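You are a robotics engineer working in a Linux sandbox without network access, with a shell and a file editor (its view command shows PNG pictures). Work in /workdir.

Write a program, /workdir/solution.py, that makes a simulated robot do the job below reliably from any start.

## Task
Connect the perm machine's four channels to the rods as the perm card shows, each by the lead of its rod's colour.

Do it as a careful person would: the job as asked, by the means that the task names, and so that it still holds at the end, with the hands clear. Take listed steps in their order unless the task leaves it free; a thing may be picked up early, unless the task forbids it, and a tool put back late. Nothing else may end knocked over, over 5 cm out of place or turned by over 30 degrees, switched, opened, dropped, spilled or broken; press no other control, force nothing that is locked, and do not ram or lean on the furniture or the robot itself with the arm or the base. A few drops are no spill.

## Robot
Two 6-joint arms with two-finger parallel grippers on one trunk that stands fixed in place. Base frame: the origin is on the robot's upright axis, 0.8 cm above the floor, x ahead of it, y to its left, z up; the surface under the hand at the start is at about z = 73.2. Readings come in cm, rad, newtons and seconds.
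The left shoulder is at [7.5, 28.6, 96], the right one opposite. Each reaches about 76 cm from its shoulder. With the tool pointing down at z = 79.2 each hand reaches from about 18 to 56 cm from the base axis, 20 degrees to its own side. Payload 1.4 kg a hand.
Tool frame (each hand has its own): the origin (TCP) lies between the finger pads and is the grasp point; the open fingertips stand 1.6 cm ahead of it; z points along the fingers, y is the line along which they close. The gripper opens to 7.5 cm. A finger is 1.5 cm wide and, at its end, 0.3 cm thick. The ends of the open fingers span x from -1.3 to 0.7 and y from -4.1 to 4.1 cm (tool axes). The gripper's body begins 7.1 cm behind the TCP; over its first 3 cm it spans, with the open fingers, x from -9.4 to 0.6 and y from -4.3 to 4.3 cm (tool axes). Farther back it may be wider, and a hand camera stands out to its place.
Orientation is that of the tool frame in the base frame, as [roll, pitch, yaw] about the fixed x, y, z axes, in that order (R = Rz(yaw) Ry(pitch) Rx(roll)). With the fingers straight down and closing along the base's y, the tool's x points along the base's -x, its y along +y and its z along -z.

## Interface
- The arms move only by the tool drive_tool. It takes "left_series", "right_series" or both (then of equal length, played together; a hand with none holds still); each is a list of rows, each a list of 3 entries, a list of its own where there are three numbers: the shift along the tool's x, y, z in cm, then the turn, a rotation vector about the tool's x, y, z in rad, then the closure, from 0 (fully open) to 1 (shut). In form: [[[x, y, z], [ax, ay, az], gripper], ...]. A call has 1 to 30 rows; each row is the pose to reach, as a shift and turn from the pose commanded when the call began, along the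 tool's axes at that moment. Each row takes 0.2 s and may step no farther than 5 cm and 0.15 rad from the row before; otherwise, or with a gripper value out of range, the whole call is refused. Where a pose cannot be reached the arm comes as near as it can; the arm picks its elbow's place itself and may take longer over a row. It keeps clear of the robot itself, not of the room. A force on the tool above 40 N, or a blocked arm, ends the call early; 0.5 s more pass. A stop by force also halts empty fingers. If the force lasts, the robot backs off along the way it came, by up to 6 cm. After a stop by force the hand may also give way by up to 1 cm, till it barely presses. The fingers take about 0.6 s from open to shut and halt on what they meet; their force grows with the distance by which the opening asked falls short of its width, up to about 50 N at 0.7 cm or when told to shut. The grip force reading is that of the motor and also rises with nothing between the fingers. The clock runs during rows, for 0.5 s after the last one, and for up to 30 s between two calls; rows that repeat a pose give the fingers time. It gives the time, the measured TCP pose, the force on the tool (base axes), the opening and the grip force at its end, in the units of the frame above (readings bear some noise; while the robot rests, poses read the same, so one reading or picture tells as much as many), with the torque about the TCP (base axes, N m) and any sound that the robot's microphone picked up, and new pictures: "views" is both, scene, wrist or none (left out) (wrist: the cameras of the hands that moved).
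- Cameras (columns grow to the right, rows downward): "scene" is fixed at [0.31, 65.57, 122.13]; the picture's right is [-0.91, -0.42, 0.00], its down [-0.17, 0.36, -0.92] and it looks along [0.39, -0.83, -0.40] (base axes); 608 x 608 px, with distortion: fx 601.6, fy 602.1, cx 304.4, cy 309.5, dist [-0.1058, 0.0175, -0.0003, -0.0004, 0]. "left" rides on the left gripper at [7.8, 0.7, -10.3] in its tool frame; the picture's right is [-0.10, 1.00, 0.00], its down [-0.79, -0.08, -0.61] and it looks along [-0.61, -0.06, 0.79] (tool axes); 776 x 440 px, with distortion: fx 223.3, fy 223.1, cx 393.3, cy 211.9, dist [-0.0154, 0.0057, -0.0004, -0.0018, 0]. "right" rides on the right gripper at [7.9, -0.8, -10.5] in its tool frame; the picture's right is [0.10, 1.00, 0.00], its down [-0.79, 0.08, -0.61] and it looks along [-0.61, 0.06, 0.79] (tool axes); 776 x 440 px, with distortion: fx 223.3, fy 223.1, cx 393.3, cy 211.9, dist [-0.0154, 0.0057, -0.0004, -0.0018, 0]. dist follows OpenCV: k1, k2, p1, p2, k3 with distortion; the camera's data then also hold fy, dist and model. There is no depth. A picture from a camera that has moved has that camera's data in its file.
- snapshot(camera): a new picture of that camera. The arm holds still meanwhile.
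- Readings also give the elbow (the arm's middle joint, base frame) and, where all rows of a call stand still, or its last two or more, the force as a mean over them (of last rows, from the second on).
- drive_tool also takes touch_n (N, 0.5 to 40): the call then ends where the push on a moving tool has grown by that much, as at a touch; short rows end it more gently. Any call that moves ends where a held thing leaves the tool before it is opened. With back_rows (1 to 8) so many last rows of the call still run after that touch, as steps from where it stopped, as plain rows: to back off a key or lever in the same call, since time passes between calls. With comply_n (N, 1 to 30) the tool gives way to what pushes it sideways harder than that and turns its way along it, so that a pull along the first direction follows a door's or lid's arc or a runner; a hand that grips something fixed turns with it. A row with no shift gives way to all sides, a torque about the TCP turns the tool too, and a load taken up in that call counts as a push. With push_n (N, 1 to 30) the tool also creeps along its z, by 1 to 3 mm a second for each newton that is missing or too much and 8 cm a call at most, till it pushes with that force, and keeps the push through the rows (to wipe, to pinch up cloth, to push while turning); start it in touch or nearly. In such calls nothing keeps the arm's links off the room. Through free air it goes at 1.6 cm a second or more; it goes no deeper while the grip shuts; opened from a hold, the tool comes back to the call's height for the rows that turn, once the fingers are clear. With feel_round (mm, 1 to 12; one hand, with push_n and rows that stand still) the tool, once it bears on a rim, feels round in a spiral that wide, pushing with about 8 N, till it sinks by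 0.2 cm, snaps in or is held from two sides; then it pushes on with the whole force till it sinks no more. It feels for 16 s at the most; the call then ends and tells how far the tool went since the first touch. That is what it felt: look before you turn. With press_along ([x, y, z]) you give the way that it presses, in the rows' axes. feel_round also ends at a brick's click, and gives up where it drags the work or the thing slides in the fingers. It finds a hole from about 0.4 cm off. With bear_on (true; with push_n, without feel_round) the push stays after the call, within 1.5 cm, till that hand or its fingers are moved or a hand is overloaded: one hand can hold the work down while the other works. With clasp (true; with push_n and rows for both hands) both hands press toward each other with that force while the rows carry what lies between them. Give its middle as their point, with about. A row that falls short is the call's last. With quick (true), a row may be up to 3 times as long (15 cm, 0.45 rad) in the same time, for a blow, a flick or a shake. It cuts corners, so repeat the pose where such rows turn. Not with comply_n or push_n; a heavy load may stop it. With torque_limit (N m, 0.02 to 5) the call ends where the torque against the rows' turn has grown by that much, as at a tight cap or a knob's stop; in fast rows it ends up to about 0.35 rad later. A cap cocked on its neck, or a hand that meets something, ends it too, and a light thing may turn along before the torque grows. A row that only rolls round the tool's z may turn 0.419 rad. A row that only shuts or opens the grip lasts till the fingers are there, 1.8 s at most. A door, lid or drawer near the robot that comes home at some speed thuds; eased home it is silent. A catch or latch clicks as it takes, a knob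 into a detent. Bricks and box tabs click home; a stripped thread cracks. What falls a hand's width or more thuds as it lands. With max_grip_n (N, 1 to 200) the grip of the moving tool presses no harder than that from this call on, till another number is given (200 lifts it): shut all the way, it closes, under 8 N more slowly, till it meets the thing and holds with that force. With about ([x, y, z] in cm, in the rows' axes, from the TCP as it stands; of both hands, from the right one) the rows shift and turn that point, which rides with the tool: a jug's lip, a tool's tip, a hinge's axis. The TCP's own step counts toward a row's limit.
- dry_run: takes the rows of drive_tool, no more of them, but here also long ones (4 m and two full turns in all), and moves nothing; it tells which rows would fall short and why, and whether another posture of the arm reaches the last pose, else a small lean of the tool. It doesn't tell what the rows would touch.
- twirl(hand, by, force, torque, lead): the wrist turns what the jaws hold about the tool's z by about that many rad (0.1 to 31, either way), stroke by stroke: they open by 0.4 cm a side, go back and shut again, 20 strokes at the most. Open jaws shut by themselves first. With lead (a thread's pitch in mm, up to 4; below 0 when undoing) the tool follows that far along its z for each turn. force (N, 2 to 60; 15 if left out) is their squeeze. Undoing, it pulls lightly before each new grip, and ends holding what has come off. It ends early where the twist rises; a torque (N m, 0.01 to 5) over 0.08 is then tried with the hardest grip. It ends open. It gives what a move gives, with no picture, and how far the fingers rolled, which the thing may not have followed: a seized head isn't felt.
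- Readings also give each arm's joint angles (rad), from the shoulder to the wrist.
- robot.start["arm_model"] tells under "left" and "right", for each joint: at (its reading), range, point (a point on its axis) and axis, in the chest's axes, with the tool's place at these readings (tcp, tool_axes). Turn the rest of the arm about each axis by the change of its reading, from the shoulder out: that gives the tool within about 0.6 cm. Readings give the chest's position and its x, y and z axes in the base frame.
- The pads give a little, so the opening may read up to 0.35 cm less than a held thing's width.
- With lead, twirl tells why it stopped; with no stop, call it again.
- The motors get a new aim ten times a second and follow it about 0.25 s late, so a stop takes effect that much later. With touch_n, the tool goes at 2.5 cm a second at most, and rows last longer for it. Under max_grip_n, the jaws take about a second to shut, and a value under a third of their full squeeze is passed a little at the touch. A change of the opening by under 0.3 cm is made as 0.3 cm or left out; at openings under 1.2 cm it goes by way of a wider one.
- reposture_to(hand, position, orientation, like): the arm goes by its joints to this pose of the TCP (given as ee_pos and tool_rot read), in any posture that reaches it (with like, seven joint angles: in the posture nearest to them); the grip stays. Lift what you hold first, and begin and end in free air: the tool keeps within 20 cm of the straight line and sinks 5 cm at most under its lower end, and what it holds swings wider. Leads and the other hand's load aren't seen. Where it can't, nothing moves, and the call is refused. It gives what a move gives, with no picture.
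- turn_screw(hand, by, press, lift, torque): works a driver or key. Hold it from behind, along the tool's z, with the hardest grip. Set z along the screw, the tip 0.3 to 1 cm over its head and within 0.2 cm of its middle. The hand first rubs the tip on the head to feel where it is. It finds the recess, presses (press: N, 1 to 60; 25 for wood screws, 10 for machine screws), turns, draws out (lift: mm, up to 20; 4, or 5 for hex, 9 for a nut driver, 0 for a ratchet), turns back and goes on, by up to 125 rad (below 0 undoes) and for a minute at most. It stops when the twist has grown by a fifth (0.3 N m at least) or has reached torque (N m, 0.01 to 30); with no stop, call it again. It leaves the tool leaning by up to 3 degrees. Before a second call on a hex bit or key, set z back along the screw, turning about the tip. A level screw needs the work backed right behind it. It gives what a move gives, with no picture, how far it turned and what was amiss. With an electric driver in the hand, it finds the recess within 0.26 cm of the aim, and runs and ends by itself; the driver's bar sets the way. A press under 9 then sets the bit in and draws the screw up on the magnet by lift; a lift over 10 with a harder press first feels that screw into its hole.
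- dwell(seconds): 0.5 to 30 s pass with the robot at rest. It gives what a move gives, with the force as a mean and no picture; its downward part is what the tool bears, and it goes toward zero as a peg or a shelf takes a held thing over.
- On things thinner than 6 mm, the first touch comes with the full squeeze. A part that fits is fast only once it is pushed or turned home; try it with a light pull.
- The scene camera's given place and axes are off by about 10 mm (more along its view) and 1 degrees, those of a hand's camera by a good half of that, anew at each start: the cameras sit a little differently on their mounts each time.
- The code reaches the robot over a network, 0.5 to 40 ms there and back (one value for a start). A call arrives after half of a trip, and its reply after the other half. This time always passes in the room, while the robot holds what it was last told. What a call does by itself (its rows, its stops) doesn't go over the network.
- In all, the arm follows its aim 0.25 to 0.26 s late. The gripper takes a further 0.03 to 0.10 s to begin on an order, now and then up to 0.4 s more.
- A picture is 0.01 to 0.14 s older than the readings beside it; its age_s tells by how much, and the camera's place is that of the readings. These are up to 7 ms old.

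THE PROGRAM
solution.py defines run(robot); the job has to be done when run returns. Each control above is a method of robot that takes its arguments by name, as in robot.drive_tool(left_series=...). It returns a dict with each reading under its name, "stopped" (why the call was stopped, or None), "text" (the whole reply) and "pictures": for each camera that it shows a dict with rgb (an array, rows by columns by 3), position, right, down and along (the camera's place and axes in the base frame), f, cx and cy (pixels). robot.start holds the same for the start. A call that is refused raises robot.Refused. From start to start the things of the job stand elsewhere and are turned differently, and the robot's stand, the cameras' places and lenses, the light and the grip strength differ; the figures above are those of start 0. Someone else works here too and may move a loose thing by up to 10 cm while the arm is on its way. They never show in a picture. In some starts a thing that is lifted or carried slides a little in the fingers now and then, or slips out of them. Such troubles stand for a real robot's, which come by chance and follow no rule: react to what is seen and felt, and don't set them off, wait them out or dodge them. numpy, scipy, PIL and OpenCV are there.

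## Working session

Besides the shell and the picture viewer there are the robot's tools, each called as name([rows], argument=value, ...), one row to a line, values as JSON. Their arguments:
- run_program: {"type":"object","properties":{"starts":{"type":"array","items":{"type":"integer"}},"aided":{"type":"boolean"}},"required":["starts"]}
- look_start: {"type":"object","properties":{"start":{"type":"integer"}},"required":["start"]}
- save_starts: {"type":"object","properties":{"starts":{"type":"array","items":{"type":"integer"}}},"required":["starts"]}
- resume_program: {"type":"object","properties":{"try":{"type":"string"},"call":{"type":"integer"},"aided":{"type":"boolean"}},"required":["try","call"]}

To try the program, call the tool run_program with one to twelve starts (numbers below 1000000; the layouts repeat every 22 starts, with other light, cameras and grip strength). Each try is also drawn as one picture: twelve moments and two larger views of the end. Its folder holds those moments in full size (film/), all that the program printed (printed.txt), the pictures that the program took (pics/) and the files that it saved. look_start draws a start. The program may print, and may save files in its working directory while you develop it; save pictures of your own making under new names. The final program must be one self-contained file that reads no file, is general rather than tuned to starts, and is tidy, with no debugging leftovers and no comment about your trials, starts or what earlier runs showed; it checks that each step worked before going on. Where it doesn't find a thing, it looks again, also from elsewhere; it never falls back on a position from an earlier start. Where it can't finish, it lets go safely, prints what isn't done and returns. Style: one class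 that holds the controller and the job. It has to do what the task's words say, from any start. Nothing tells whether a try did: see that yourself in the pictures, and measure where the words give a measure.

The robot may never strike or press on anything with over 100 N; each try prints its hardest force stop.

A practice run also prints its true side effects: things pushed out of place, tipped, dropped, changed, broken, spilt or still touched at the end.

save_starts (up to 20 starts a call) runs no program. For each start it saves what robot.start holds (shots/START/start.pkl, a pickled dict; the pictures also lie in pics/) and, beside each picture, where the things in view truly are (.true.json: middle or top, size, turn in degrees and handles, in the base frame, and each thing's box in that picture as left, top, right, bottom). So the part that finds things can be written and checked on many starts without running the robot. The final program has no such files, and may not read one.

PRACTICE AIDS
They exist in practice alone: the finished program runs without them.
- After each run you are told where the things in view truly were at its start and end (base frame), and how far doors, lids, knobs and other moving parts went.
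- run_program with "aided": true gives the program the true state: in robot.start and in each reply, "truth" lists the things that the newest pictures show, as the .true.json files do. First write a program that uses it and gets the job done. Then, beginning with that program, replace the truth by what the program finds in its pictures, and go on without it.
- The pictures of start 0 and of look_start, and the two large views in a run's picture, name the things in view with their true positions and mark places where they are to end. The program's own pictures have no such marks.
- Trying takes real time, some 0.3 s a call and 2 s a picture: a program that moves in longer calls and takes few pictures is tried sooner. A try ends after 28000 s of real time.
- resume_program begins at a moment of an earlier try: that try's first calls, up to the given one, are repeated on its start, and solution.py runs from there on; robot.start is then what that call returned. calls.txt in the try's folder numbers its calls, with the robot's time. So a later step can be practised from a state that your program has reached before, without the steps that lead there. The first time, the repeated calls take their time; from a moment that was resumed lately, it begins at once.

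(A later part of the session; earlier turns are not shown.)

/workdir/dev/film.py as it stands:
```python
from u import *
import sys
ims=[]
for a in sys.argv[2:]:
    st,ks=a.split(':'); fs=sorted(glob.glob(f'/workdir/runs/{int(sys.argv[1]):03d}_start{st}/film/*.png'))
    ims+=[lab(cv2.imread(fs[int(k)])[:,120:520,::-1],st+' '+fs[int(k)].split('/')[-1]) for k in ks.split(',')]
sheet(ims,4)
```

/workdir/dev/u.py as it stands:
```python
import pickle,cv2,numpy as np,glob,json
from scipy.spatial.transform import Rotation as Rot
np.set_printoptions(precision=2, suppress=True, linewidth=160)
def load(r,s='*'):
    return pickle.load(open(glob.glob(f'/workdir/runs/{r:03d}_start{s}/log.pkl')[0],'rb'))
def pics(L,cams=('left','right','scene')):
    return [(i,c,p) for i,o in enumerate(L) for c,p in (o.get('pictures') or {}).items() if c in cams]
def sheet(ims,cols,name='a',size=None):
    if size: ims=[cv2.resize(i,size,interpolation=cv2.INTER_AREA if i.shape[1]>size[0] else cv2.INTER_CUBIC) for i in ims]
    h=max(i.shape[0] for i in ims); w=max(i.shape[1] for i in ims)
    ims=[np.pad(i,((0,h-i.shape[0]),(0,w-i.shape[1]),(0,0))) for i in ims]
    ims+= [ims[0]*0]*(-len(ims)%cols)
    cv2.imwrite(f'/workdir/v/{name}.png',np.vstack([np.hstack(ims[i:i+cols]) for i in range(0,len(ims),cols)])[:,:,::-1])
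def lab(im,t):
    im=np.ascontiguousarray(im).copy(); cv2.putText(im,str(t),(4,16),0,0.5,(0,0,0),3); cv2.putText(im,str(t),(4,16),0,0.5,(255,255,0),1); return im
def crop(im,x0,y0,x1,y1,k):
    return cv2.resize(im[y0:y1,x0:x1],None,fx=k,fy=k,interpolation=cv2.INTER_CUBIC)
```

```bash
cd /workdir; cat src/50_* src/60_*
```

```text
    # ------------------------------------------------------------------ looking round

    def observe(self, hand):
        """Take a picture and bring the units' poses up to date with it."""
        shot = self.look(hand)
        shot.units = [unit for unit in UNITS if self.track_unit(shot, unit)]
        return shot

    def view(self, hand, frame, x, y, z, yaw, tilt):
        """Observe from a place given in a frame, with angles in degrees; None if the hand can't get there."""
        pose = compose(frame, (np.array([x, y, z]), axes_of(*np.radians([yaw, -tilt]))))
        return self.observe(hand) if self.travel(hand, pose) else None

    def survey(self):
        """Find the units, read the card, and learn each arm's errors from several views."""
        table = self.state[TABLE] * UP, np.eye(3)
        for hand, own in zip(SIDE, UNITS):
            side, calibrated = SIDE[hand], False
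            for x, y, z, tilt in ((31, 14, 17, 28), (31, 2, 17, 35), (31, 28, 17, 35), (30, 8, 22, 40)):
                shot = self.view(hand, table, x, side * y, z, 0, tilt)
                if shot:
                    calibrated = calibrated or self.calibrate_mount(shot)
                    seen = [unit for unit in UNITS if unit in shot.units or self.search_unit(shot, unit)]
                    if calibrated and own in seen:
                        break
            else:
                raise Trouble(f"the {hand} camera didn't find the {own}")
            self.arms[hand].closure = 1 - GRASP_OPENING / FULL_OPENING
            for x, y, z, yaw, tilt in ((-11, 0, 15, 0, 40), (-12, 9, 12, -25, 30), (-6, 0, 8, 0, 45),
                                       (-13, -9, 14, 30, 38), (-12, -12, 10, 60, 40), (-15, -4, 14, 0, 12)):
                shot = self.view(hand, self.pose(own), x, side * y, z, side * yaw, tilt)
                if shot:
                    for unit in set(UNITS) - self.known:
                        self.search_unit(shot, unit)
                    self.card = self.card or self.read_card(shot)
        for y, yaw in ((-10, -15), (8, 25), (-14, 0), (14, 15)):
            shot = not self.card and self.view("right", self.pose("holder"), -8, y, 16, yaw, 50)
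            if shot:
                self.card = self.read_card(shot)
        if not self.card:
            raise Trouble("the card couldn't be read")

    def bench(self):
        """The point on the table between the two units' fronts."""
        return (self.pose("machine")[0] + self.pose("holder")[0]) / 2

    def scan(self, least, most):
        """Look over the table from `least` to `most` places, until the loose plugs are found."""
        first = min(self.at_work, default="left")
        other = OTHER[first]
        frame = self.bench() * [.5, 1, 1] + [9, 0, 0], np.eye(3)
        views = [(first, 0, 8, 15, 0, 8), (first, 0, -6, 13, -25, 22), (first, 11, 4, 15, -15, 12),
                 (first, 0, 26, 14, 15, 10), (first, 14, 33, 16, -25, 15), (other, 0, 20, 14, 0, 8),
                 (other, 14, 33, 16, -25, 15), (other, 6, 2, 14, -30, 15)]
        wanted = [colour for colour in COLOURS if self.open_sockets(colour)]
        shots, sightings, covered = [], [], np.zeros(TABLE_GRID.shape[:2], bool)
        self.loose = []
        for number, (hand, x, y, z, yaw, tilt) in enumerate(views[:most], 1):
            shot = self.view(hand, frame, x, y * SIDE[hand], z, yaw * SIDE[hand], tilt)
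            if shot:
                shots.append(shot)
                sightings += self.spot_plugs(shot, wanted)
                pixels = self.project(shot, self.camera(shot), TABLE_GRID + (self.state[TABLE] + .3) * UP)
                covered |= sample(sum(shot.masks.values()) * self.clear_view(shot, units=True), pixels) > .4
            if number >= least:
                self.gather(sightings, shots)
                if all(len(self.ends(colour)) == len(self.open_sockets(colour)) for colour in wanted):
                    break
        self.cords = cv2.distanceTransform(np.uint8(~covered), cv2.DIST_L2, 5) * CELL
        self.note("scan", len(shots), " ".join(f"{p.colour[0]}({p.pose[0][0]:.1f},{p.pose[0][1]:.1f},{np.degrees(heading(p.pose)):.0f})" for p in self.loose), shot and shot.units)  #D

    def gather(self, sightings, shots):
        """List the loose plugs, each by its best sighting."""
        self.loose = []
        for sighting in sorted(sightings, key=lambda plug: -plug.quality):
            plug = SimpleNamespace(**vars(sighting))
            if len(shots) > 2:
                self.cross_check(plug, shots)
            del plug.shot
            if plug.quality and all(old.colour != plug.colour or norm(old.pose[0] - plug.pose[0]) > 3
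                                    for old in self.loose):
                self.loose.append(plug)

    def room(self, points):
        """How far points on the table lie from the nearest lead."""
        return sample(self.cords, (points[..., :2] - TABLE_GRID[0, 0, :2]) / CELL)

    def before_units(self, points):
        """How far points lie before the front of the nearer unit."""
        machine, holder = (place(invert(self.pose(unit)), points) for unit in UNITS)
        return -np.where(norm(machine) < norm(holder), machine[..., 0], holder[..., 0])

    def plug_depth(self, shot, socket):
        """How deep the pin of the right plug is in a socket; None if a shot doesn't show it there."""
        self.colour = self.colour_of(socket)
        seat, spread = self.socket_pose(socket, HOME_DEPTH), [.4, .1, .05, .03, .03, .2]
        self.assume_pose("plug", seat, spread)
        shift = self.best_shift(shot, "plug", lattice(np.arange(-1.1, .45, .1), [0], [0]), 2)[0]
        self.assume_pose("plug", shifted(seat, seat[1] @ shift), spread)
        result = self.fit(shot, "plug", radii=(3, 2, 2))
        filled = self.filled(shot, self.camera(shot, "plug"))
        self.note("depth", socket, result.count, result.match, filled, shift[0], place(invert(seat), self.pose("plug", getattr(result, "state", None))[0]))  #D
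        if result.match < .45 or filled < .4:
            return None
        return HOME_DEPTH + place(invert(seat), self.pose("plug", result.state)[0])[0]

    def inspect(self):
        """See where the units stand, which sockets hold their plugs, and how deep."""
        for own, unit in zip(SIDE, UNITS):
            sockets, depths, looks = [(unit, index) for index in range(4)], {}, 0
            first = min(self.at_work, default=own)
            for hand, *view in ((first, -2, 0, 15, -15 * SIDE[first] * (first != own), 30), (own, -2, 3, 15, 0, 30),
                                (own, -4, -6, 15, 25, 25), (own, -5, 6, 15, -25, 25), (own, -15, -4, 14, 0, 25)):
                shot = self.view(hand, level(self.pose(unit)), *view)
                if shot and self.refind_unit(shot, unit):
                    looks += 1
                    found = {socket: self.plug_depth(shot, socket) for socket in sockets if socket not in depths}
                    depths.update({socket: depth for socket, depth in found.items() if depth is not None})
                    if all(socket in depths for socket in sockets if socket in self.seated):
                        break
            for socket in sockets * (looks > 1):
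                self.seated.pop(socket, None)
            self.seated.update(depths)

    # ------------------------------------------------------------------ planning

    def sockets(self, colour):
        return [("machine", self.card.index(colour)), ("holder", self.rods.index(colour))]

    def colour_of(self, socket):
        return (self.card if socket[0] == "machine" else self.rods)[socket[1]]

    def open_sockets(self, colour):
        return [socket for socket in self.sockets(colour) if socket not in self.seated]

    def socket_pose(self, socket, depth):
        """The pose of a plug whose pin is this deep in a socket."""
        return compose(self.pose(socket[0]), self.seat(socket[1], PIN - depth))

    def push_torques(self, hand, motors, socket):
        """The joint torques for each newton of push along a socket."""
        return self.jacobian(hand, motors, (2, 0, -3.6))[:3].T @ self.pose(socket[0])[1][:, 0] / 100

    def serving_cost(self, hand, socket):
        """How awkward it is for a hand to push a plug into a socket that may yield; infinite if it can't."""
        motors = self.reach(hand, compose(self.socket_pose(socket, HOME_DEPTH + 3), grip(*DIRECT)), margin=.12)
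        if motors is None or motors[2] < .55:
            return np.inf
        pushing = motors + 22 * self.push_torques(hand, motors, socket) / STIFFNESS
        low, high = self.arms[hand].limits
        if (pushing < low + .1).any() or (pushing > high - .1).any():
            return np.inf
        return motors[0] ** 2 + 3 * max(0, .9 - motors[2])

    def grasp_cost(self, hand, pose, hold, plug, care=1):
        """How risky it is to take a plug in this pose with this hold; infinite if the hand can't."""
        target, margin = compose(pose, hold), .04 + .05 * care
        points = place(target, self.hand_points(gape(hold)))
        gap = self.clearance(points)
        if gap < .05 + .3 * care or place(target, HOUSING)[:, 2].min() < self.state[TABLE] + .3:
            return np.inf
        motors = self.reach(hand, target, margin=margin)
        if motors is None or motors[2] < .4 * care or self.reach(hand, shifted(target, 6 * UP), motors, margin) is None:
            return np.inf
        box = -PLUG_HALF - [BOOT, 0, 0], PLUG_HALF + [PIN, 0, 0]
        others = [box_distance(place(invert(other.pose), points), *box).min()
                  for other in self.loose if other is not plug]
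        return .5 / gap + 2 * np.clip(.5 - min(others, default=1), 0, 1)

    def tried(self, plug, hand, way):
        """The cost of doing again what has been done with a plug in about this place."""
        return sum(.15 + 1.2 * ((old.hand, old.way) == (hand, way)) for old, where in self.attempts
                   if old.plug.colour == plug.colour and norm(where - plug.pose[0]) < 4)

    def drawn_out(self, step):
        """How far the plug of a pinned lead has to go for all the lead to lie before the units."""
        outward = (1 if step.socket[0] == "machine" else -1) * (10 if step.plug is step.pin.plug else 27)
        origin, axes = step.plug.pose
        return np.array([max(31, self.bench()[0] - 20), origin[1] + outward, origin[2]]), axes

    def staging(self, step, near):
        """The handiest clear spot near a pose from which a step's plug can go to its socket, or None."""
        plug, middle = step.plug, self.bench()
        spots = lattice(np.arange(max(30, middle[0] - 20), middle[0] + 4, 2.), middle[1] + np.arange(-38, 39, 2.),
                        np.radians(np.arange(-100, 101, 20)))
        ahead = np.c_[np.cos(spots[:, 2]), np.sin(spots[:, 2])]
        aside = ahead[:, ::-1] * [-1, 1]
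        room = np.min([self.room((spots[:, :2] + x * ahead + y * aside)[None])[0]
                       for x, y in ((-2, 0), (0, -1), (0, 1), (2, 0))], 0)
        moves = spots[:, :2] - near[0][:2]
        turning = abs((spots[:, 2] - heading(near) + np.pi) % (2 * np.pi) - np.pi)
        slack = np.maximum(-moves @ near[1][:2, 0], 0)
        costs = .7 * turning + .04 * norm(moves) + .05 * slack + np.maximum(1.5 - room, 0)
        costs += .2 * np.maximum(8 - self.before_units(spots * [1, 1, 0] + self.state[TABLE] * UP), 0)
        for socket in self.seated:
            arch = place(self.socket_pose(socket, HOME_DEPTH), lattice((-3, -6, -9), [0], [0]))[:, :2]
            costs += .5 * np.maximum(6 - norm((spots[:, :2] - 2 * ahead)[:, None] - arch).min(1), 0)
            if self.colour_of(socket) == plug.colour:
                costs[norm(spots[:, :2] - 5 * ahead - arch[1]) > CORD - 10] = np.inf
        servers = [hand for hand in SIDE if self.serving_cost(hand, step.socket) < np.inf]
        for i in np.argsort(costs)[:900]:
            origin = np.array([*spots[i, :2], self.state[TABLE] + PLUG_HALF[2]])
            poses = [(origin, axes_of(spots[i, 2] + spring)) for spring in (.4, -.4, 0)]
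            if costs[i] < np.inf and any(
                    abs(spots[i, 2] - self.bearing(hand, origin)) < 1.75
                    and all(self.grasp_cost(hand, pose, grip(*DIRECT), plug) < .4 for pose in poses)
                    for hand in servers) and self.grasp_cost(step.hand, poses[2], grip(*step.way[:2]), plug) < .6:
                return poses[2]
        return None

    def bearing(self, hand, point):
        outward = point - self.arms[hand].points[0]
        return np.arctan2(outward[1], outward[0])

    def ends(self, colour):
        """A lead's loose plugs, each with its socket: the left plug goes to the machine."""
        sockets = self.open_sockets(colour)
        plugs = sorted((plug for plug in self.loose if plug.colour == colour), key=lambda plug: -plug.quality)
        plugs = sorted(plugs[:len(sockets)], key=lambda plug: -plug.pose[0][1])
        if len(plugs) == 1 and len(sockets) == 2 and plugs[0].pose[0][1] < self.bench()[1]:
            sockets = sockets[1:]
        return list(zip(plugs, sockets))

    def covering_cost(self, plug, socket):
        """How much a cord that arches out of this socket would be in the way to the other loose plugs."""
        mouth = place(self.pose(socket[0]), SOCKETS[socket[1]])
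        inward = -1 if socket[0] == "machine" else 1
        span = 20
        if len(self.open_sockets(plug.colour)) == 1:
            span = 3 + np.ptp([place(self.pose(unit), SOCKETS[index])[1] for unit, index in self.sockets(plug.colour)])
        cost = 0
        for other, (behind, weights) in itertools.product(self.loose, ((0, (4, 2)), (11, (1.2, 0)))):
            before, inside = (place(other.pose, [-behind, 0, 0]) - mouth)[:2] * [-1, inward]
            if other is not plug and inside < span:
                cost += np.clip(1 + inside / 5, 0, 1) * np.interp(before, (12, 24 - .7 * behind), weights)
        return cost

    def pinning(self, colour):
        """The unit that stands on a loose lead, the plug beside it, and how far in the cord lies; or None."""
        ends = self.ends(colour)
        for plug, (unit, _) in ends:
            cord = place(invert(self.pose(unit)), np.linspace(ends[0][0].pose[0], ends[-1][0].pose[0], 90))
            depth = cord[abs(cord[:, 1]) < UNIT_WIDTH / 2, 0].max(initial=-1)
            if depth > 0 and self.before_units(plug.pose[0]) < 0:
                return SimpleNamespace(unit=unit, plug=plug, depth=depth)
        return None

    def tipping_pose(self, hand, unit):
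        """Where a hand takes the holder by its outer rod's cap, or leans on the top of the machine's front."""
        pose = level(self.pose(unit))
        if unit == "holder":
            return compose(pose, shifted(grip(35), SOCKETS[-1] + [1, 0, 0]))
        skew = np.clip(np.degrees(self.bearing(hand, pose[0]) - heading(pose)), -35, 35)
        return compose(pose, shifted(grip(60, skew=skew), [-1, 0, UNIT_HEIGHT[unit] - 2]))

    def options(self, plug, socket):
        """The best ways to go on with a plug: into its socket, or first to a spot where that can be done.

        A cord on which a unit stands is freed before all else.
        """
        covering, pin = self.covering_cost(plug, socket), self.pinning(plug.colour)
        detours = dict.fromkeys(SIDE, -4 if pin and pin.plug is plug else 2 + covering)
        helped = [hand for hand in SIDE if pin and pin.depth > 1.5 and self.reach(
            OTHER[hand], shifted(self.tipping_pose(OTHER[hand], pin.unit), [2, 0, 2])) is not None]
        detours.update({hand: -16 if pin.plug is plug else -10 for hand in helped})
        ways = [(covering + self.serving_cost(hand, socket), hand, DIRECT) for hand in SIDE]
        for hand, *way in itertools.product(SIDE, (0, 20, 35), (False, True), (0, 20, -20), (0, 30, -30)):
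            awkward = np.abs(way) @ [.005, 0, .05, .05] + .3 * self.bearing(hand, plug.pose[0]) ** 2
            ways.append((detours[hand] + awkward, hand, tuple(way)))
        steps = [SimpleNamespace(cost=cost + self.tried(plug, hand, way) + .3 * (hand not in self.at_work),
                                 hand=hand, plug=plug, socket=socket, way=way, spot=None, pin=hand in helped and pin)
                 for cost, hand, way in ways]
        feasible = []
        for step in sorted(steps, key=lambda step: (step.way != DIRECT, step.cost)):
            step.cost += self.grasp_cost(step.hand, plug.pose, grip(*step.way), plug)
            feasible += [step] * bool(step.cost < np.inf)
            if len(feasible) == 8:
                break
        return feasible

    def choose(self):
        """The best next step, or None."""
        steps = [step for colour in self.card for end in self.ends(colour) for step in self.options(*end)]
        for step in sorted(steps, key=lambda step: step.cost)[:25]:
            if step.way == DIRECT:
                return step
            step.spot = self.staging(step, self.drawn_out(step) if step.pin else step.plug.pose)
            if step.spot:
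                return step
        return None

    def doubtful(self):
        """The sockets whose plugs may not be home: those that stand out or, if a snap is wanting, all."""
        wanting = len(self.seated) > self.sounds.count("snap") - self.sounds.count("pop")
        return [socket for socket, depth in self.seated.items() if wanting or depth < SHALLOW]

    def choose_push(self):
        """A step that pushes the likeliest of those plugs once more, or None."""
        steps = []
        for socket, hand in itertools.product(self.doubtful(), SIDE):
            depth = self.seated[socket]
            plug = SimpleNamespace(colour=self.colour_of(socket), pose=level(self.socket_pose(socket, depth)))
            cost = 5 * depth + self.serving_cost(hand, socket) + self.tried(plug, hand, DIRECT)
            if cost < np.inf and self.pushed.count(socket) < (3 if depth < SHALLOW else 1):
                steps.append(SimpleNamespace(cost=cost, hand=hand, plug=plug, socket=socket, way=DIRECT, spot=None))
        return min(steps, key=lambda step: step.cost, default=None)
```

```bash
cd /workdir; cat src/70_* src/80_*
```

```text
    # ------------------------------------------------------------------ handling a plug

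    def settle(self, hand, pose, back, tolerance):
        """Slide to a pose; where friction leaves the hand off it, draw back and aim off by as much."""
        aim = pose
        for again in (True, True, False):
            if not self.slide(hand, aim, 3.5):
                raise Trouble("the hand was stopped on its way")
            miss = self.hand_pose(hand)[0] - pose[0]
            self.note("settle", miss @ level(pose)[1])  #D
            if not again or (abs(miss @ level(pose)[1]) < tolerance).all():
                return
            aim = shifted(aim, -.6 * np.clip(miss, -.5, .5))
            self.slide(hand, shifted(aim, back), hold=1, learn=False)

    def finger_place(self, shot, hold):
        """A shift of the hold that keeps the fingertips off the cords beside the plug."""
        lowest = min(place(hold, FINGER[[0, 2]]), key=lambda point: point[2])
        camera = compose(invert(unrolled(self.pose("plug"))), self.camera(shot))
        cords = sum(shot.masks.values())
        body = np.int32(self.project(shot, self.camera(shot, "plug"), PLUG_BODY * 1.15).round())
        cv2.fillConvexPoly(cords, cv2.convexHull(body), 0)
        sweep = lattice(lowest[0] + np.linspace(-.4, .4, 5), (-1.5, -1.25, -1, 1, 1.25, 1.5), [-.45])
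        blocked, along = min((sample(cords, self.project(shot, camera, sweep + [x, 0, 0])).mean() + .03 * abs(x), x)
                             for x in (0, -.4, .3))
        self.note("finger place", blocked, along)  #D
        return np.array([along, 0, 0]) if blocked < .04 else np.array([0, 0, .33])

    def hover(self, hand, plug, hold):
        """Bring the open hand over a plug and find the plug again from there."""
        self.colour = plug.colour
        self.arms[hand].closure = 1 - gape(hold) / FULL_OPENING
        for _ in range(3):
            if not self.travel(hand, shifted(compose(plug.pose, hold), 6 * UP)):
                raise Trouble("the hand didn't get over the plug")
            shot = self.observe(hand)
            if not self.accept(self.fit_plug(shot, plug.pose, np.arange(-3, 4) * .2, 2), .6):
                raise Trouble("the plug isn't where it was")
            before, plug.pose = plug.pose, unrolled(self.pose("plug"))
            self.note("hover", plug.pose[0] - before[0], np.degrees(heading(plug.pose) - heading(before)))  #D
            if self.grasp_cost(hand, plug.pose, hold, plug, 0) == np.inf:
                break
            if before[1][:, 0] @ plug.pose[1][:, 0] > .97:
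                return shot
        raise Trouble("the plug can't be taken as it lies")

    def pick(self, hand, plug, hold):
        """Take hold of a plug, looking at it again on the way down."""
        hold = shifted(hold, self.finger_place(self.hover(hand, plug, hold), hold))
        if not self.slide(hand, shifted(compose(plug.pose, hold), 2 * UP)):
            raise Trouble("the hand can't get down to the plug")
        self.loosen("plug", [.05, .05, .02, .02, .01, .01])
        result = self.fit(self.observe(hand), "plug", radii=WIDE_SEARCH)
        self.note("plug", result.count, result.match, result.surprise, getattr(result, "state", self.state)[SLOTS["plug"]])  #D
        if result.count and not self.accept(result, .5):
            raise Trouble("the plug doesn't show between the fingers")
        self.settle(hand, compose(unrolled(self.pose("plug")), hold), 1.6 * UP, (.3, .3, .16))
        self.take_hold(hand)

    def take_hold(self, hand):
        """Shut the fingers on the plug between them."""
        self.set_opening(hand, 0, 5)
        self.note("width", self.opening(hand), self.reading[hand + "_finger_force"])  #D
        if abs(self.opening(hand) - HELD_OPENING) > .2:
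            raise Trouble("the fingers didn't shut on the plug alone")
        origin, axes = compose(invert(self.hand_pose(hand)), self.pose("plug"))
        yaw = np.pi * (axes[1, 1] < 0)
        pitch = np.arctan2(-axes[2, 0], np.cos(yaw) * axes[0, 0])
        self.assume("held", [origin[0], 0, origin[2], yaw, pitch, 0], np.zeros(6))
        self.holding = hand

    def check_hold(self, shot, doubt=.01):
        """Measure how the plug lies in the fingers, as it may have slid."""
        if self.opening(shot.hand) < HELD_OPENING - .4:
            self.holding = None
            raise Trouble("the plug slipped out of the fingers")
        slot, axes = SLOTS["held"], self.pose("held")[1]
        values = self.state[slot] * [1, 1, 1, 0, 1, 0] + [0, 0, 0, np.pi * (axes[1, 1] < 0), 0, 0]
        for along, across, pitch, radii, match in ((doubt, doubt + .1, .04, (4, 3, 2, 2), .7),
                                                   (.2, .5, .15 if shot.backdrop else .06, WIDE_SEARCH, .6)):
            self.assume("held", values, [0, 0, 0, .015, pitch, .015])
            self.covariance[slot, slot][:3, :3] = axes @ np.diag(np.square([along, .05, across])) @ axes.T
            result = self.fit(shot, "held", radii=radii)
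            self.note("held" if pitch < .05 else "HELD again", result.count, result.match, result.surprise, getattr(result, "state", self.state)[slot], self.opening(shot.hand))  #D
            if self.accept(result, match, 16):
                return

    def carry(self, hand, pose, hauls=(2.5,)):
        """Take the held plug somewhere; if its cord holds it back, haul in slack by going beyond."""
        arrived = self.travel(hand, pose)
        for beyond in hauls:
            short = np.clip(pose[0] - self.hand_pose(hand)[0], [-9, -9, 0], [0, 9, 9])
            if arrived and norm(short[:2]) > 1.2:
                self.note("NOTE haul", short, self.reading[hand + "_force"])  #D
                self.slide(hand, shifted(pose, beyond * short / norm(short)), learn=False)
                arrived = self.slide(hand, pose, learn=False)
        if not arrived:
            raise Trouble("the plug didn't get to its place")

    def put_down(self, hand, spot):
        """Lay the held plug on the table and lift the hand off it."""
        target = compose(spot, invert(self.pose("held")))
        lowest = place(target, self.hand_points(HELD_OPENING))[:, 2].min() - self.state[TABLE]
        target = shifted(target, max(.05, .15 - lowest) * UP)
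        self.carry(hand, shifted(target, 2 * UP))
        self.slide(hand, target, 3.5)
        self.let_go(hand)

    def let_go(self, hand, back=0.):
        """Open the fingers and lift them off; toward the robot if the arm can't go straight up."""
        self.set_opening(hand, max(GRASP_OPENING, min(self.opening(hand) + .8, 5)))
        self.holding = None
        pose = self.hand_pose(hand)
        inward = -axes_of(self.bearing(hand, pose[0]))[:, 0]
        for shift in (level(pose)[1] @ [-back, 0, 4], 2 * inward + 4 * UP, 4 * inward + 3 * UP):
            if self.slide(hand, shifted(pose, shift), hold=0):
                return

    # ------------------------------------------------------------------ freeing a lead

    def heave(self, hand, pose, force, speed=2.):
        """Slide to a pose while the fingertips come to exert a force."""
        arm, motors = self.arms[hand], self.motors(hand)
        load = self.jacobian(hand, motors, (0, 0, -1.5))[:3].T @ force / 100
        path = self.line(hand, motors, pose, speed) or [motors] * 4
        loads, arm.load = np.linspace(arm.load, load, len(path) + 1)[1:], load
        return self.follow(hand, path, 2, False, loads / STIFFNESS)

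    def tip_up(self, hand, unit, lift):
        """Raise the front of a unit that the hand touches by tipping it on its back edge."""
        base, low = level(self.pose(unit)), self.hand_pose(hand)[0][2]
        hinge, tilt = place(base, [UNIT_DEPTH, 0, 0]), turn(.05 * base[1][:, 1])
        way = base[1] @ ([.9, 0, .44] if unit == "machine" else [.2, 0, 1])
        force, risen = 4., 0.
        for _ in range(20):
            if force > 22 or not self.heave(hand, compose((hinge - tilt @ hinge, tilt), self.hand_pose(hand)), force * way):
                break
            before, risen = risen, self.hand_pose(hand)[0][2] - low
            self.note("heave", force, place(invert(base), self.hand_pose(hand)[0]), risen, self.reading[hand + "_force"], self.motors(hand)[2], self.look(hand) and "")  #D
            if risen > lift:
                return
            force += np.interp(risen - before, (.1, .4, .9), (2, 0, -1))
        raise Trouble(f"the {unit} can't be raised off it")

    def free_lead(self, step):
        """Draw the held lead out from under a unit while the other hand raises that."""
        helper, unit = OTHER[step.hand], step.pin.unit
        apart, shut = (4.5, 2.6) if unit == "holder" else (0, 0)
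        self.arms[helper].closure = 1 - apart / FULL_OPENING
        if not self.travel(helper, shifted(self.tipping_pose(helper, unit), [-3, 0, 3])):
            raise Trouble(f"the other hand didn't get to the {unit}")
        self.observe(helper)
        self.mark("at unit")  #D
        self.settle(helper, self.tipping_pose(helper, unit), np.array([-1.5, 0, 1.5]), .6)
        self.set_opening(helper, shut)
        contact = self.hand_pose(helper)
        headroom = .8 if step.plug is step.pin.plug else 1.9
        try:
            self.tip_up(helper, unit, np.clip(headroom / (1 - step.pin.depth / UNIT_DEPTH), 2, 4))
            far = self.drawn_out(step)[0] + 6 * UP, step.spot[1]
            if not any(self.travel(step.hand, compose(pose, invert(self.pose("held"))))
                       for pose in (far, shifted(step.spot, 6 * UP))):
                raise Trouble(f"it didn't come out from under the {unit}")
            self.note("drawn", self.hand_pose(step.hand)[0], far[0], self.look(helper) and "")  #D
        finally:
            self.heave(helper, contact, np.zeros(3), 1.2)
            self.let_go(helper, 4)

    # ------------------------------------------------------------------ plugging in

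    def pin_place(self, hand, socket):
        """Where the held plug's tip is from the mouth of a socket: depth, left and up."""
        tip = place(self.hand_pose(hand), place(self.pose("held"), PIN_TIP))
        return place(invert(self.pose(socket[0])), tip) - SOCKETS[socket[1]]

    def aim(self, socket, depth, aside=(0, 0)):
        plug = compose(self.socket_pose(socket, depth), (np.array([0, *aside]), np.eye(3)))
        return compose(plug, invert(self.pose("held")))

    def refind_unit(self, shot, unit):
        """Make sure of a unit that may have been moved."""
        if unit in shot.units:
            return True
        self.loosen(unit, [2, 2, .05, .1, .01, .01])
        return self.track_unit(shot, unit) or self.search_unit(shot, unit)

    def line_up(self, hand, socket, aside):
        """Bring the held plug's tip to just before a socket."""
        if norm(self.pin_place(hand, socket)) > 4:
            self.carry(hand, shifted(self.aim(socket, -3.5), 2.5 * UP))
        lead = np.zeros(2)
        for number in range(12):
            shot = self.observe(hand)
            if not self.refind_unit(shot, socket[0]):
                raise Trouble(f"the {socket[0]} doesn't show")
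            tip = self.pin_place(hand, socket)
            shot.backdrop = socket[0] if tip[0] > -2.6 and norm(tip[1:]) < .8 else None
            self.check_hold(shot)
            tip = self.pin_place(hand, socket)
            self.note("line up", tip)  #D
            miss = tip[1:] - aside
            if tip[0] > -1 and norm(miss) < .1 + .025 * number:
                return
            if tip[0] > -1:
                lead -= .4 * np.clip(miss, -.3, .3)
            if self.clearance(place(self.aim(socket, HOME_DEPTH), self.hand_points(HELD_OPENING))) < -.1:
                raise Trouble("the plug lies badly in the fingers")
            depth = -.55 if -2.6 < tip[0] < -1 and norm(miss) < .8 else -1.9
            move = self.travel if norm(tip) > 7 else self.slide
            if not move(hand, self.aim(socket, depth, aside + lead)):
                raise Trouble("the plug didn't get to its socket")
        raise Trouble("the plug doesn't line up with its socket")

    def press(self, hand, socket, force, rock, rest, circle=0., rows=12):
        """Push the plug along its socket while rocking it about the pin, or circling with the tip."""
        arm, motors = self.arms[hand], self.motors(hand)
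        depth = self.pin_place(hand, socket)[0]
        seat = self.socket_pose(socket, depth + .1 * np.sign(force))
        seat = np.array([*seat[0][:2], rest[0][2]]), axes_of(heading(seat) - heading(rest)) @ rest[1]
        pivot = PIN_TIP - [max(depth, 0) / 2, 0, 0]
        ramp = np.minimum(np.arange(1, rows + 1) / 5, 1)[:, None]
        loads, path = arm.load + ramp * (force * self.push_torques(hand, motors, socket) - arm.load), []
        for row, arm.load in enumerate(loads, 1):
            round_way = np.array([0, np.cos(row * np.pi / 3), np.sin(row * np.pi / 3)]) * min(1, (rows - row) / 3)
            lean = turn(np.radians(rock) * round_way)
            plug = compose(seat, (pivot - lean @ pivot + circle * round_way, lean))
            reached = self.reach(hand, compose(plug, invert(self.pose("held"))), motors, 0)
            motors = motors if reached is None else reached
            path.append(motors)
        self.follow(hand, path, 1, False, loads / STIFFNESS)

    def gauge(self, hand, socket, before):
        """The pin's depth; the unit may have gone along with the hand since that was at `before`."""
        shot = self.look(hand)
        shot.backdrop = unit = socket[0]
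        self.check_hold(shot)
        stood = self.pose(unit)
        moved = self.hand_pose(hand)[0] - before[0]
        mouth = place(stood, SOCKETS[socket[1]]) + moved * [1, 1, 0]
        guesses = [(mouth - axes @ SOCKETS[socket[1]], axes)
                   for axes in (axes_of(heading(stood) + yaw) for yaw in (0, .08, -.08))]
        results = []
        for pose in [stood] + guesses:
            self.assume_pose(unit, pose, [.6, .4, .3, .05, .03, .03])
            results.append(self.fit(shot, unit, radii=WIDE_SEARCH))
            if results[-1].match > .85:
                break
        if not self.accept(max(results, key=lambda result: result.match), .55):
            self.assume_pose(unit, guesses[0], [.6, .4, .3, .05, .03, .03])
            self.track_unit(shot, unit)
        self.note("gauge", self.pin_place(hand, socket), "unit", self.state[SLOTS[unit]][:3], np.degrees(self.state[SLOTS[unit]][3:]), "F", self.reading[hand + "_force"], np.array([r.match for r in results]))  #D
        return self.pin_place(hand, socket)[0]

    def shove(self, hand, socket, force, rock, rest):
        """Press, then measure the pin's depth."""
        before = self.hand_pose(hand)
        self.note("press", force)  #D
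        self.press(hand, socket, force, rock, rest)
        return self.gauge(hand, socket, before)

    def enter(self, hand, socket, aside, rest):
        """Feel the lined-up pin into its socket; True if it has gone in."""
        self.slide(hand, self.aim(socket, .35, aside), 1.5, 1, False)
        first = self.shove(hand, socket, 3, 1, rest)
        for circle in (.15, .3):
            self.press(hand, socket, 4, 1.5, rest, circle)
            if self.shove(hand, socket, 8, 2, rest) > min(first + .18, .55):
                return True
        return False

    def push_home(self, hand, socket, aside=None):
        """Work a plug in until it snaps. One that was lined up, with `aside`, is drawn out if it won't."""
        unit, arm, earlier = socket[0], self.arms[hand], len(self.sounds)
        rest, standing = self.socket_pose(socket, HOME_DEPTH), self.state[SLOTS[unit]].copy()
        try:
            depth = 0.
            for force, rock in PUSHES if aside is None or self.enter(hand, socket, aside, rest) else ():
                depth = self.shove(hand, socket, force, rock, rest)
                if self.sounds.rfind("snap", earlier) > self.sounds.rfind("pop", earlier):
                    self.press(hand, socket, min(force, 14), 1, rest, rows=6)
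                    self.press(hand, socket, 0, 0, rest, rows=6)
                    return True
                if depth < .25:
                    break
            self.press(hand, socket, 0, 0, rest, rows=6)
            for force in (3, 5, 7, 9, 11):
                if aside and depth > .3 and norm(self.socket_pose(socket, HOME_DEPTH)[0] - rest[0]) < 2.5:
                    depth = self.shove(hand, socket, -force, 2, rest)
            if depth > .3:
                raise Trouble("the plug sticks in its socket without a snap")
            return False
        finally:
            if arm.load.any():
                arm.load = np.zeros(6)
                self.drive(hand, np.linspace(arm.command, self.motors(hand), 5)[1:])
            standing[[0, 1, 3]] = self.state[SLOTS[unit]][[0, 1, 3]]
            self.assume(unit, standing, [.6, .6, .08, .04, .012, .01])

    def plug_in(self, hand, socket):
        for aside in ((0, 0), (0, .2), (0, -.2)):
            self.line_up(hand, socket, aside)
            self.mark("lined up")  #D
            if self.push_home(hand, socket, aside):
                return
            self.slide(hand, self.aim(socket, -2), 3)
        raise Trouble("the plug didn't go home")

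    # ------------------------------------------------------------------ the job

    def perform(self, step):
        """Take a step's plug and lay it on its spot, plug it in, or push it home where it sticks."""
        hand, socket = step.hand, step.socket
        self.note("STEP", (step.plug.colour, hand, step.way), socket, step.cost, step.plug.pose[0], step.spot and (step.spot[0], round(np.degrees(heading(step.spot)))))  #D
        self.attempts.append((step, step.plug.pose[0]))
        if socket in self.seated:
            self.note("NOTE push again", self.seated[socket])  #D
            del self.seated[socket]
            self.pushed.append(socket)
            self.pick(hand, step.plug, grip(*DIRECT))
            if not self.push_home(hand, socket):
                raise Trouble("the plug has left its socket")
        else:
            self.pick(hand, step.plug, grip(*step.way))
            self.slide(hand, shifted(self.hand_pose(hand), 4 * UP), hold=3, learn=False)
            self.check_hold(self.observe(hand), .15)
            if step.spot and step.pin:
                self.free_lead(step)
            if step.spot:
                return self.put_down(hand, step.spot)
            self.plug_in(hand, socket)
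        self.let_go(hand, 1.5)
        self.seated[socket] = HOME_DEPTH

    def recover(self, step):
        """After a step has failed, leave its plug in the socket or on the table and lift the hand clear."""
        hand = step.hand
        if self.holding == hand and self.opening(hand) > HELD_OPENING - .4:
            tip = self.pin_place(hand, step.socket)
            if .3 < tip[0] < 3 and norm(tip[1:]) < 1:
                self.seated[step.socket] = tip[0]
            else:
                below = level(compose(self.hand_pose(hand), self.pose("held")))
                below[0][2] = self.state[TABLE] + PLUG_HALF[2]
                for spot in filter(None, (self.staging(step, below), below)):
                    with suppress(Trouble):
                        return self.put_down(hand, spot)
        self.let_go(hand)

    def next_step(self, troubled):
        """Look round, the more closely after trouble, and choose what to do; None if there is nothing."""
        if troubled or len(self.seated) == 8 or self.choose_push():
            self.inspect()
        step = self.choose_push()
        for least, most in ((4, 8) if troubled else (1, 2 if self.attempts else 8), (3, 8), (8, 8)):
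            if step is None and len(self.seated) < 8:
                self.scan(least, most)
                step = self.choose()
        return step

    def wire(self):
        troubled = False
        for _ in range(30):
            self.mark("step")  #D
            step = self.next_step(troubled)
            if step is None and (troubled or len(self.seated) == 8):
                return
            troubled = step is None
            try:
                if step:
                    self.perform(step)
            except Trouble as trouble:
                self.note("TROUBLE", trouble)  #D
                print(f"The {step.plug.colour} lead: {trouble}.")
                self.recover(step)
                troubled = True

    def report(self):
        if not self.card:
            print("Not done: no lead is connected.")
            return
        wanting = [socket for colour in self.card for socket in self.open_sockets(colour)]
        for socket in wanting:
            print(f"Not done: the {self.colour_of(socket)} lead isn't plugged into the {socket[0]}.")
        if self.doubtful():
            print("Not sure: a plug may not be quite home.")
        elif not wanting:
            print("Done: the four channels are connected to the rods as the card shows.")
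        print("seated", len(self.seated), "steps", len(self.attempts), self.sounds.replace("snap", "s"), np.array(list(self.seated.values())))  #D

    def work(self):
        try:
            self.survey()
            self.wire()
        except Trouble as trouble:
            print(f"Stopped: {trouble}.")
        self.finish()

    def finish(self):
        for hand in sorted(self.at_work):
            with suppress(Trouble):
                self.park(hand)
        self.report()


def run(robot):
    PermJob(robot).work()
```

run_program(starts=[21,13])

```text
start 21: the program ran to its end; ended at 186 s after 82 calls; force stops 0; side effects: none; picture: runs/015_start21/film.png
truly, at the start (base frame, cm): red lead middle [45.5, 16.1, 75.2]; red plug middle [47.9, 39.2, 75.6], turned 174.0 degrees; red plug middle [42.5, -7.0, 75.6], turned 171.0 degrees; blue lead middle [45.6, 2.9, 75.2]; blue plug middle [45.4, 25.5, 75.6], turned -164.0 degrees; blue plug middle [43.1, -20.2, 75.6], turned 177.0 degrees; yellow lead middle [49.2, 5.6, 75.2]; yellow plug middle [50.1, 28.9, 75.6], turned 177.0 degrees; yellow plug middle [48.1, -17.7, 75.6], turned 177.0 degrees; green lead middle [61.5, 11.2, 75.2]; green plug middle [69.0, 33.2, 75.7], turned 161.0 degrees; green plug middle [53.8, -10.8, 75.6], turned 162.0 degrees
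truly, at the end (base frame, cm): red lead middle [45.5, 16.1, 75.2]; red plug middle [47.9, 39.2, 75.6], turned 174.0 degrees; red plug middle [42.5, -7.0, 75.6], turned 171.0 degrees; blue lead middle [45.6, 2.9, 75.2]; blue plug middle [45.4, 25.5, 75.6], turned -164.0 degrees; blue plug middle [43.1, -20.2, 75.6], turned 177.0 degrees; yellow lead middle [49.2, 5.6, 75.2]; yellow plug middle [50.1, 28.9, 75.6], turned 177.0 degrees; yellow plug middle [48.1, -17.7, 75.6], turned 177.0 degrees; green lead middle [60.8, 11.2, 75.3]; green plug middle [64.4, 33.1, 76.0], turned 156.0 degrees; green plug middle [53.8, -10.9, 75.6], turned 162.0 degrees; perm machine middle [65.0, 16.6, 80.9], turned -96.0 degrees; perm rod holder middle [65.3, -7.5, 78.3], turned -96.0 degrees; perm card middle [90.8, -6.1, 88.2], turned -97.0 degrees

start 13: the program ran to its end; ended at 150 s after 74 calls; force stops 0; side effects: perm yellow lead a on the floor; perm yellow lead b on the floor; picture: runs/015_start13/film.png
truly, at the start (base frame, cm): red lead middle [37.3, -12.5, 75.0]; red plug middle [40.5, 10.5, 75.4], turned 172.0 degrees; red plug middle [33.8, -35.6, 75.4], turned 172.0 degrees; blue lead middle [43.4, -12.0, 75.0]; blue plug middle [46.8, 11.0, 75.4], turned 171.0 degrees; blue plug middle [39.8, -35.0, 75.4], turned 171.0 degrees; yellow lead middle [52.9, -29.3, 75.0]; yellow plug middle [49.1, -6.4, 75.4], turned -170.0 degrees; yellow plug middle [56.6, -52.3, 75.4], turned -170.0 degrees; green lead middle [49.3, -17.3, 75.0]; green plug middle [52.4, 5.8, 75.4], turned 172.0 degrees; green plug middle [45.9, -40.3, 75.4], turned 172.0 degrees; perm rod holder middle [59.2, -30.9, 78.2], turned -101.0 degrees; perm machine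 middle [62.0, -6.4, 80.6], turned -94.0 degrees
truly, at the end (base frame, cm): red lead middle [35.9, -12.3, 75.0]; red plug middle [40.5, 10.4, 75.4], turned 165.0 degrees; red plug middle [33.8, -35.4, 75.4], turned 174.0 degrees; blue lead middle [43.4, -12.0, 75.0]; blue plug middle [46.8, 11.0, 75.4], turned 171.0 degrees; blue plug middle [39.8, -35.0, 75.4], turned 171.0 degrees; yellow lead middle [41.8, -6.4, 1.0]; yellow plug middle [35.4, 2.4, 1.4], turned -109.0 degrees; yellow plug middle [33.1, 1.4, 1.4], turned 12.0 degrees; green lead middle [46.9, -16.7, 75.0]; green plug middle [52.4, 5.7, 75.4], turned 164.0 degrees; green plug middle [45.9, -39.7, 75.4], turned -177.0 degrees; perm machine middle [62.0, -6.4, 80.6], turned -94.0 degrees; perm rod holder middle [59.1, -31.0, 78.1], turned -100.0 degrees
```

```bash
cd /workdir; for s in 21 13; do echo == $s; sed -n '/surveyed/,$p' runs/015_start$s/notes.txt | cut -c1-200; done; cd dev; python film.py 15 21:6,7,8,9 13:7,8,9,10
```

```text
== 21
[c28 p12 63s] MARK surveyed
[c43 p19 99s] scan 7 r(48.8,37.3,82) b(41.5,-21.5,-97) r(41.6,-8.3,-102) b(45.8,23.5,102) y(46.5,-19.2,-96) y(50.6,26.8,86) g(52.7,-12.7,-113) g(68.8,30.2,47) ['machine']
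[c43 p19 99s] STEP ('green', 'left', (35, False, -20, -30)) ('machine', 1) -13.11 [68.84 30.16 74.65] (array([38.68, 40.95, 74.67]), 40)
[c45 p20 108s] hover [ 0.54  0.08 -0.25] 19.88
[c47 p21 111s] hover [ 0.25  0.33 -0.04] 0.91
[c47 p21 111s] finger place 0.00 0
[c49 p22 113s] plug 56 0.88 1.50 [69.63 30.64  0.35  1.19 -0.01 -0.01]
[c50 p22 116s] settle [ 0.22 -0.24  0.62]
[c52 p22 119s] settle [-0.05  0.02  0.5 ]
[c54 p22 122s] settle [-0.25  0.06  0.4 ]
[c55 p22 124s] width 1.26 55.00
[c57 p23 126s] held 59 0.44 0.55 [-0.59 -0.   -1.84 -0.01  0.41 -0.  ] 1.26
[c57 p23 126s] HELD again 58 0.48 0.35 [-0.57 -0.   -1.92 -0.    0.43 -0.  ] 1.26
[c60 p24 136s] MARK at unit
[c61 p24 138s] settle [0.06 0.12 0.14]
[c64 p25 142s] heave 4.00 [ 0.71 -0.91 14.41] 3.70 [-9.8, -9.0, 0.1] 0.85 
[c65 p25 145s] STOP stopped in row 12 (left hand): the held thing left the tool; the commanded pose is now the measured one []
[c67 p26 149s] drawn [38.87 41.01 82.9 ] [38.67 40.58 80.36] 
[c82 p29 186s] NOTE raised green [65.38 30.29 74.82] [46.4  22.88 -0.  ] 0.00 3
[c82 p29 186s] NOTE raised green [65.46 30.31 74.78] [44.82 22.52 -0.  ] 0.62 3
[c82 p29 186s] scan 3 r(41.5,-7.8,-103) b(46.0,23.9,101) y(50.8,27.2,85) y(46.4,-18.6,-91) g(52.4,-12.1,-107) b(41.4,-20.9,-93) r(49.0,37.5,81) g(65.5,30.3,45) ['machine', 'holder']
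== 13
[c27 p11 62s] MARK surveyed
[c33 p14 73s] scan 3 r(34.8,-34.7,-97) b(40.8,-34.1,-97) g(47.0,-39.2,-95) r(40.6,11.4,83) y(57.6,-50.7,-80) y(49.4,-5.5,101) b(46.7,11.9,83) g(52.4,6.7,78) ['machine', 'holder']
[c33 p14 73s] STEP ('yellow', 'left', (35, True, 0, 0)) ('machine', 2) -9.18 [49.38 -5.54 74.31] (array([35.16, 21.21, 74.32]), 100)
[c37 p15 86s] hover [ 0.08 -0.2  -0.04] 0.29
[c37 p15 86s] finger place 0.00 0
[c39 p16 89s] plug 52 0.81 0.13 [49.46 -5.76  0.58  1.76  0.    0.02]
[c40 p16 91s] settle [-0.16 -0.1  -0.02]
[c41 p16 93s] width 1.29 50.10
[c43 p17 95s] held 52 0.79 1.50 [ 0.13 -0.04 -1.61  3.13 -0.58 -0.  ] 1.29
[c45 p18 100s] MARK at unit
[c46 p18 103s] settle [ 0.02 -0.11 -0.05]
[c49 p19 107s] heave 4.00 [-0.   -7.34  5.25] 0.02 [-7.2, 0.9, -6.2] 1.78 
[c51 p20 108s] heave 6.00 [ 0.15 -7.29  5.51] 0.27 [-10.0, 2.0, -6.9] 1.70 
[c53 p21 110s] heave 6.96 [ 0.57 -7.23  6.2 ] 0.97 [-10.2, 1.2, -6.9] 1.62 
[c55 p22 112s] heave 6.37 [ 0.92 -7.2   6.79] 1.56 [-11.4, 3.1, -7.6] 1.53 
[c57 p23 113s] heave 5.99 [ 1.27 -7.31  7.14] 1.91 [-11.6, 1.7, -7.4] 1.44 
[c59 p24 115s] heave 6.34 [ 1.57 -7.29  7.53] 2.29 [-12.1, 2.4, -8.1] 1.33 
[c61 p25 116s] heave 6.44 [ 1.96 -7.36  7.97] 2.73 [-12.2, 1.1, -6.7] 1.22 
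[c63 p26 122s] drawn [35.26 22.16 81.76] [35.17 21.25 80.27] 
[c71 p26 142s] SOUND {'heard': 'thud, thud'}
[c74 p27 150s] scan 1 r(40.5,11.0,76) r(34.9,-34.8,-96) g(52.3,6.4,70) b(41.0,-34.4,-96) g(47.1,-38.7,-85) b(46.9,11.8,77) None
```

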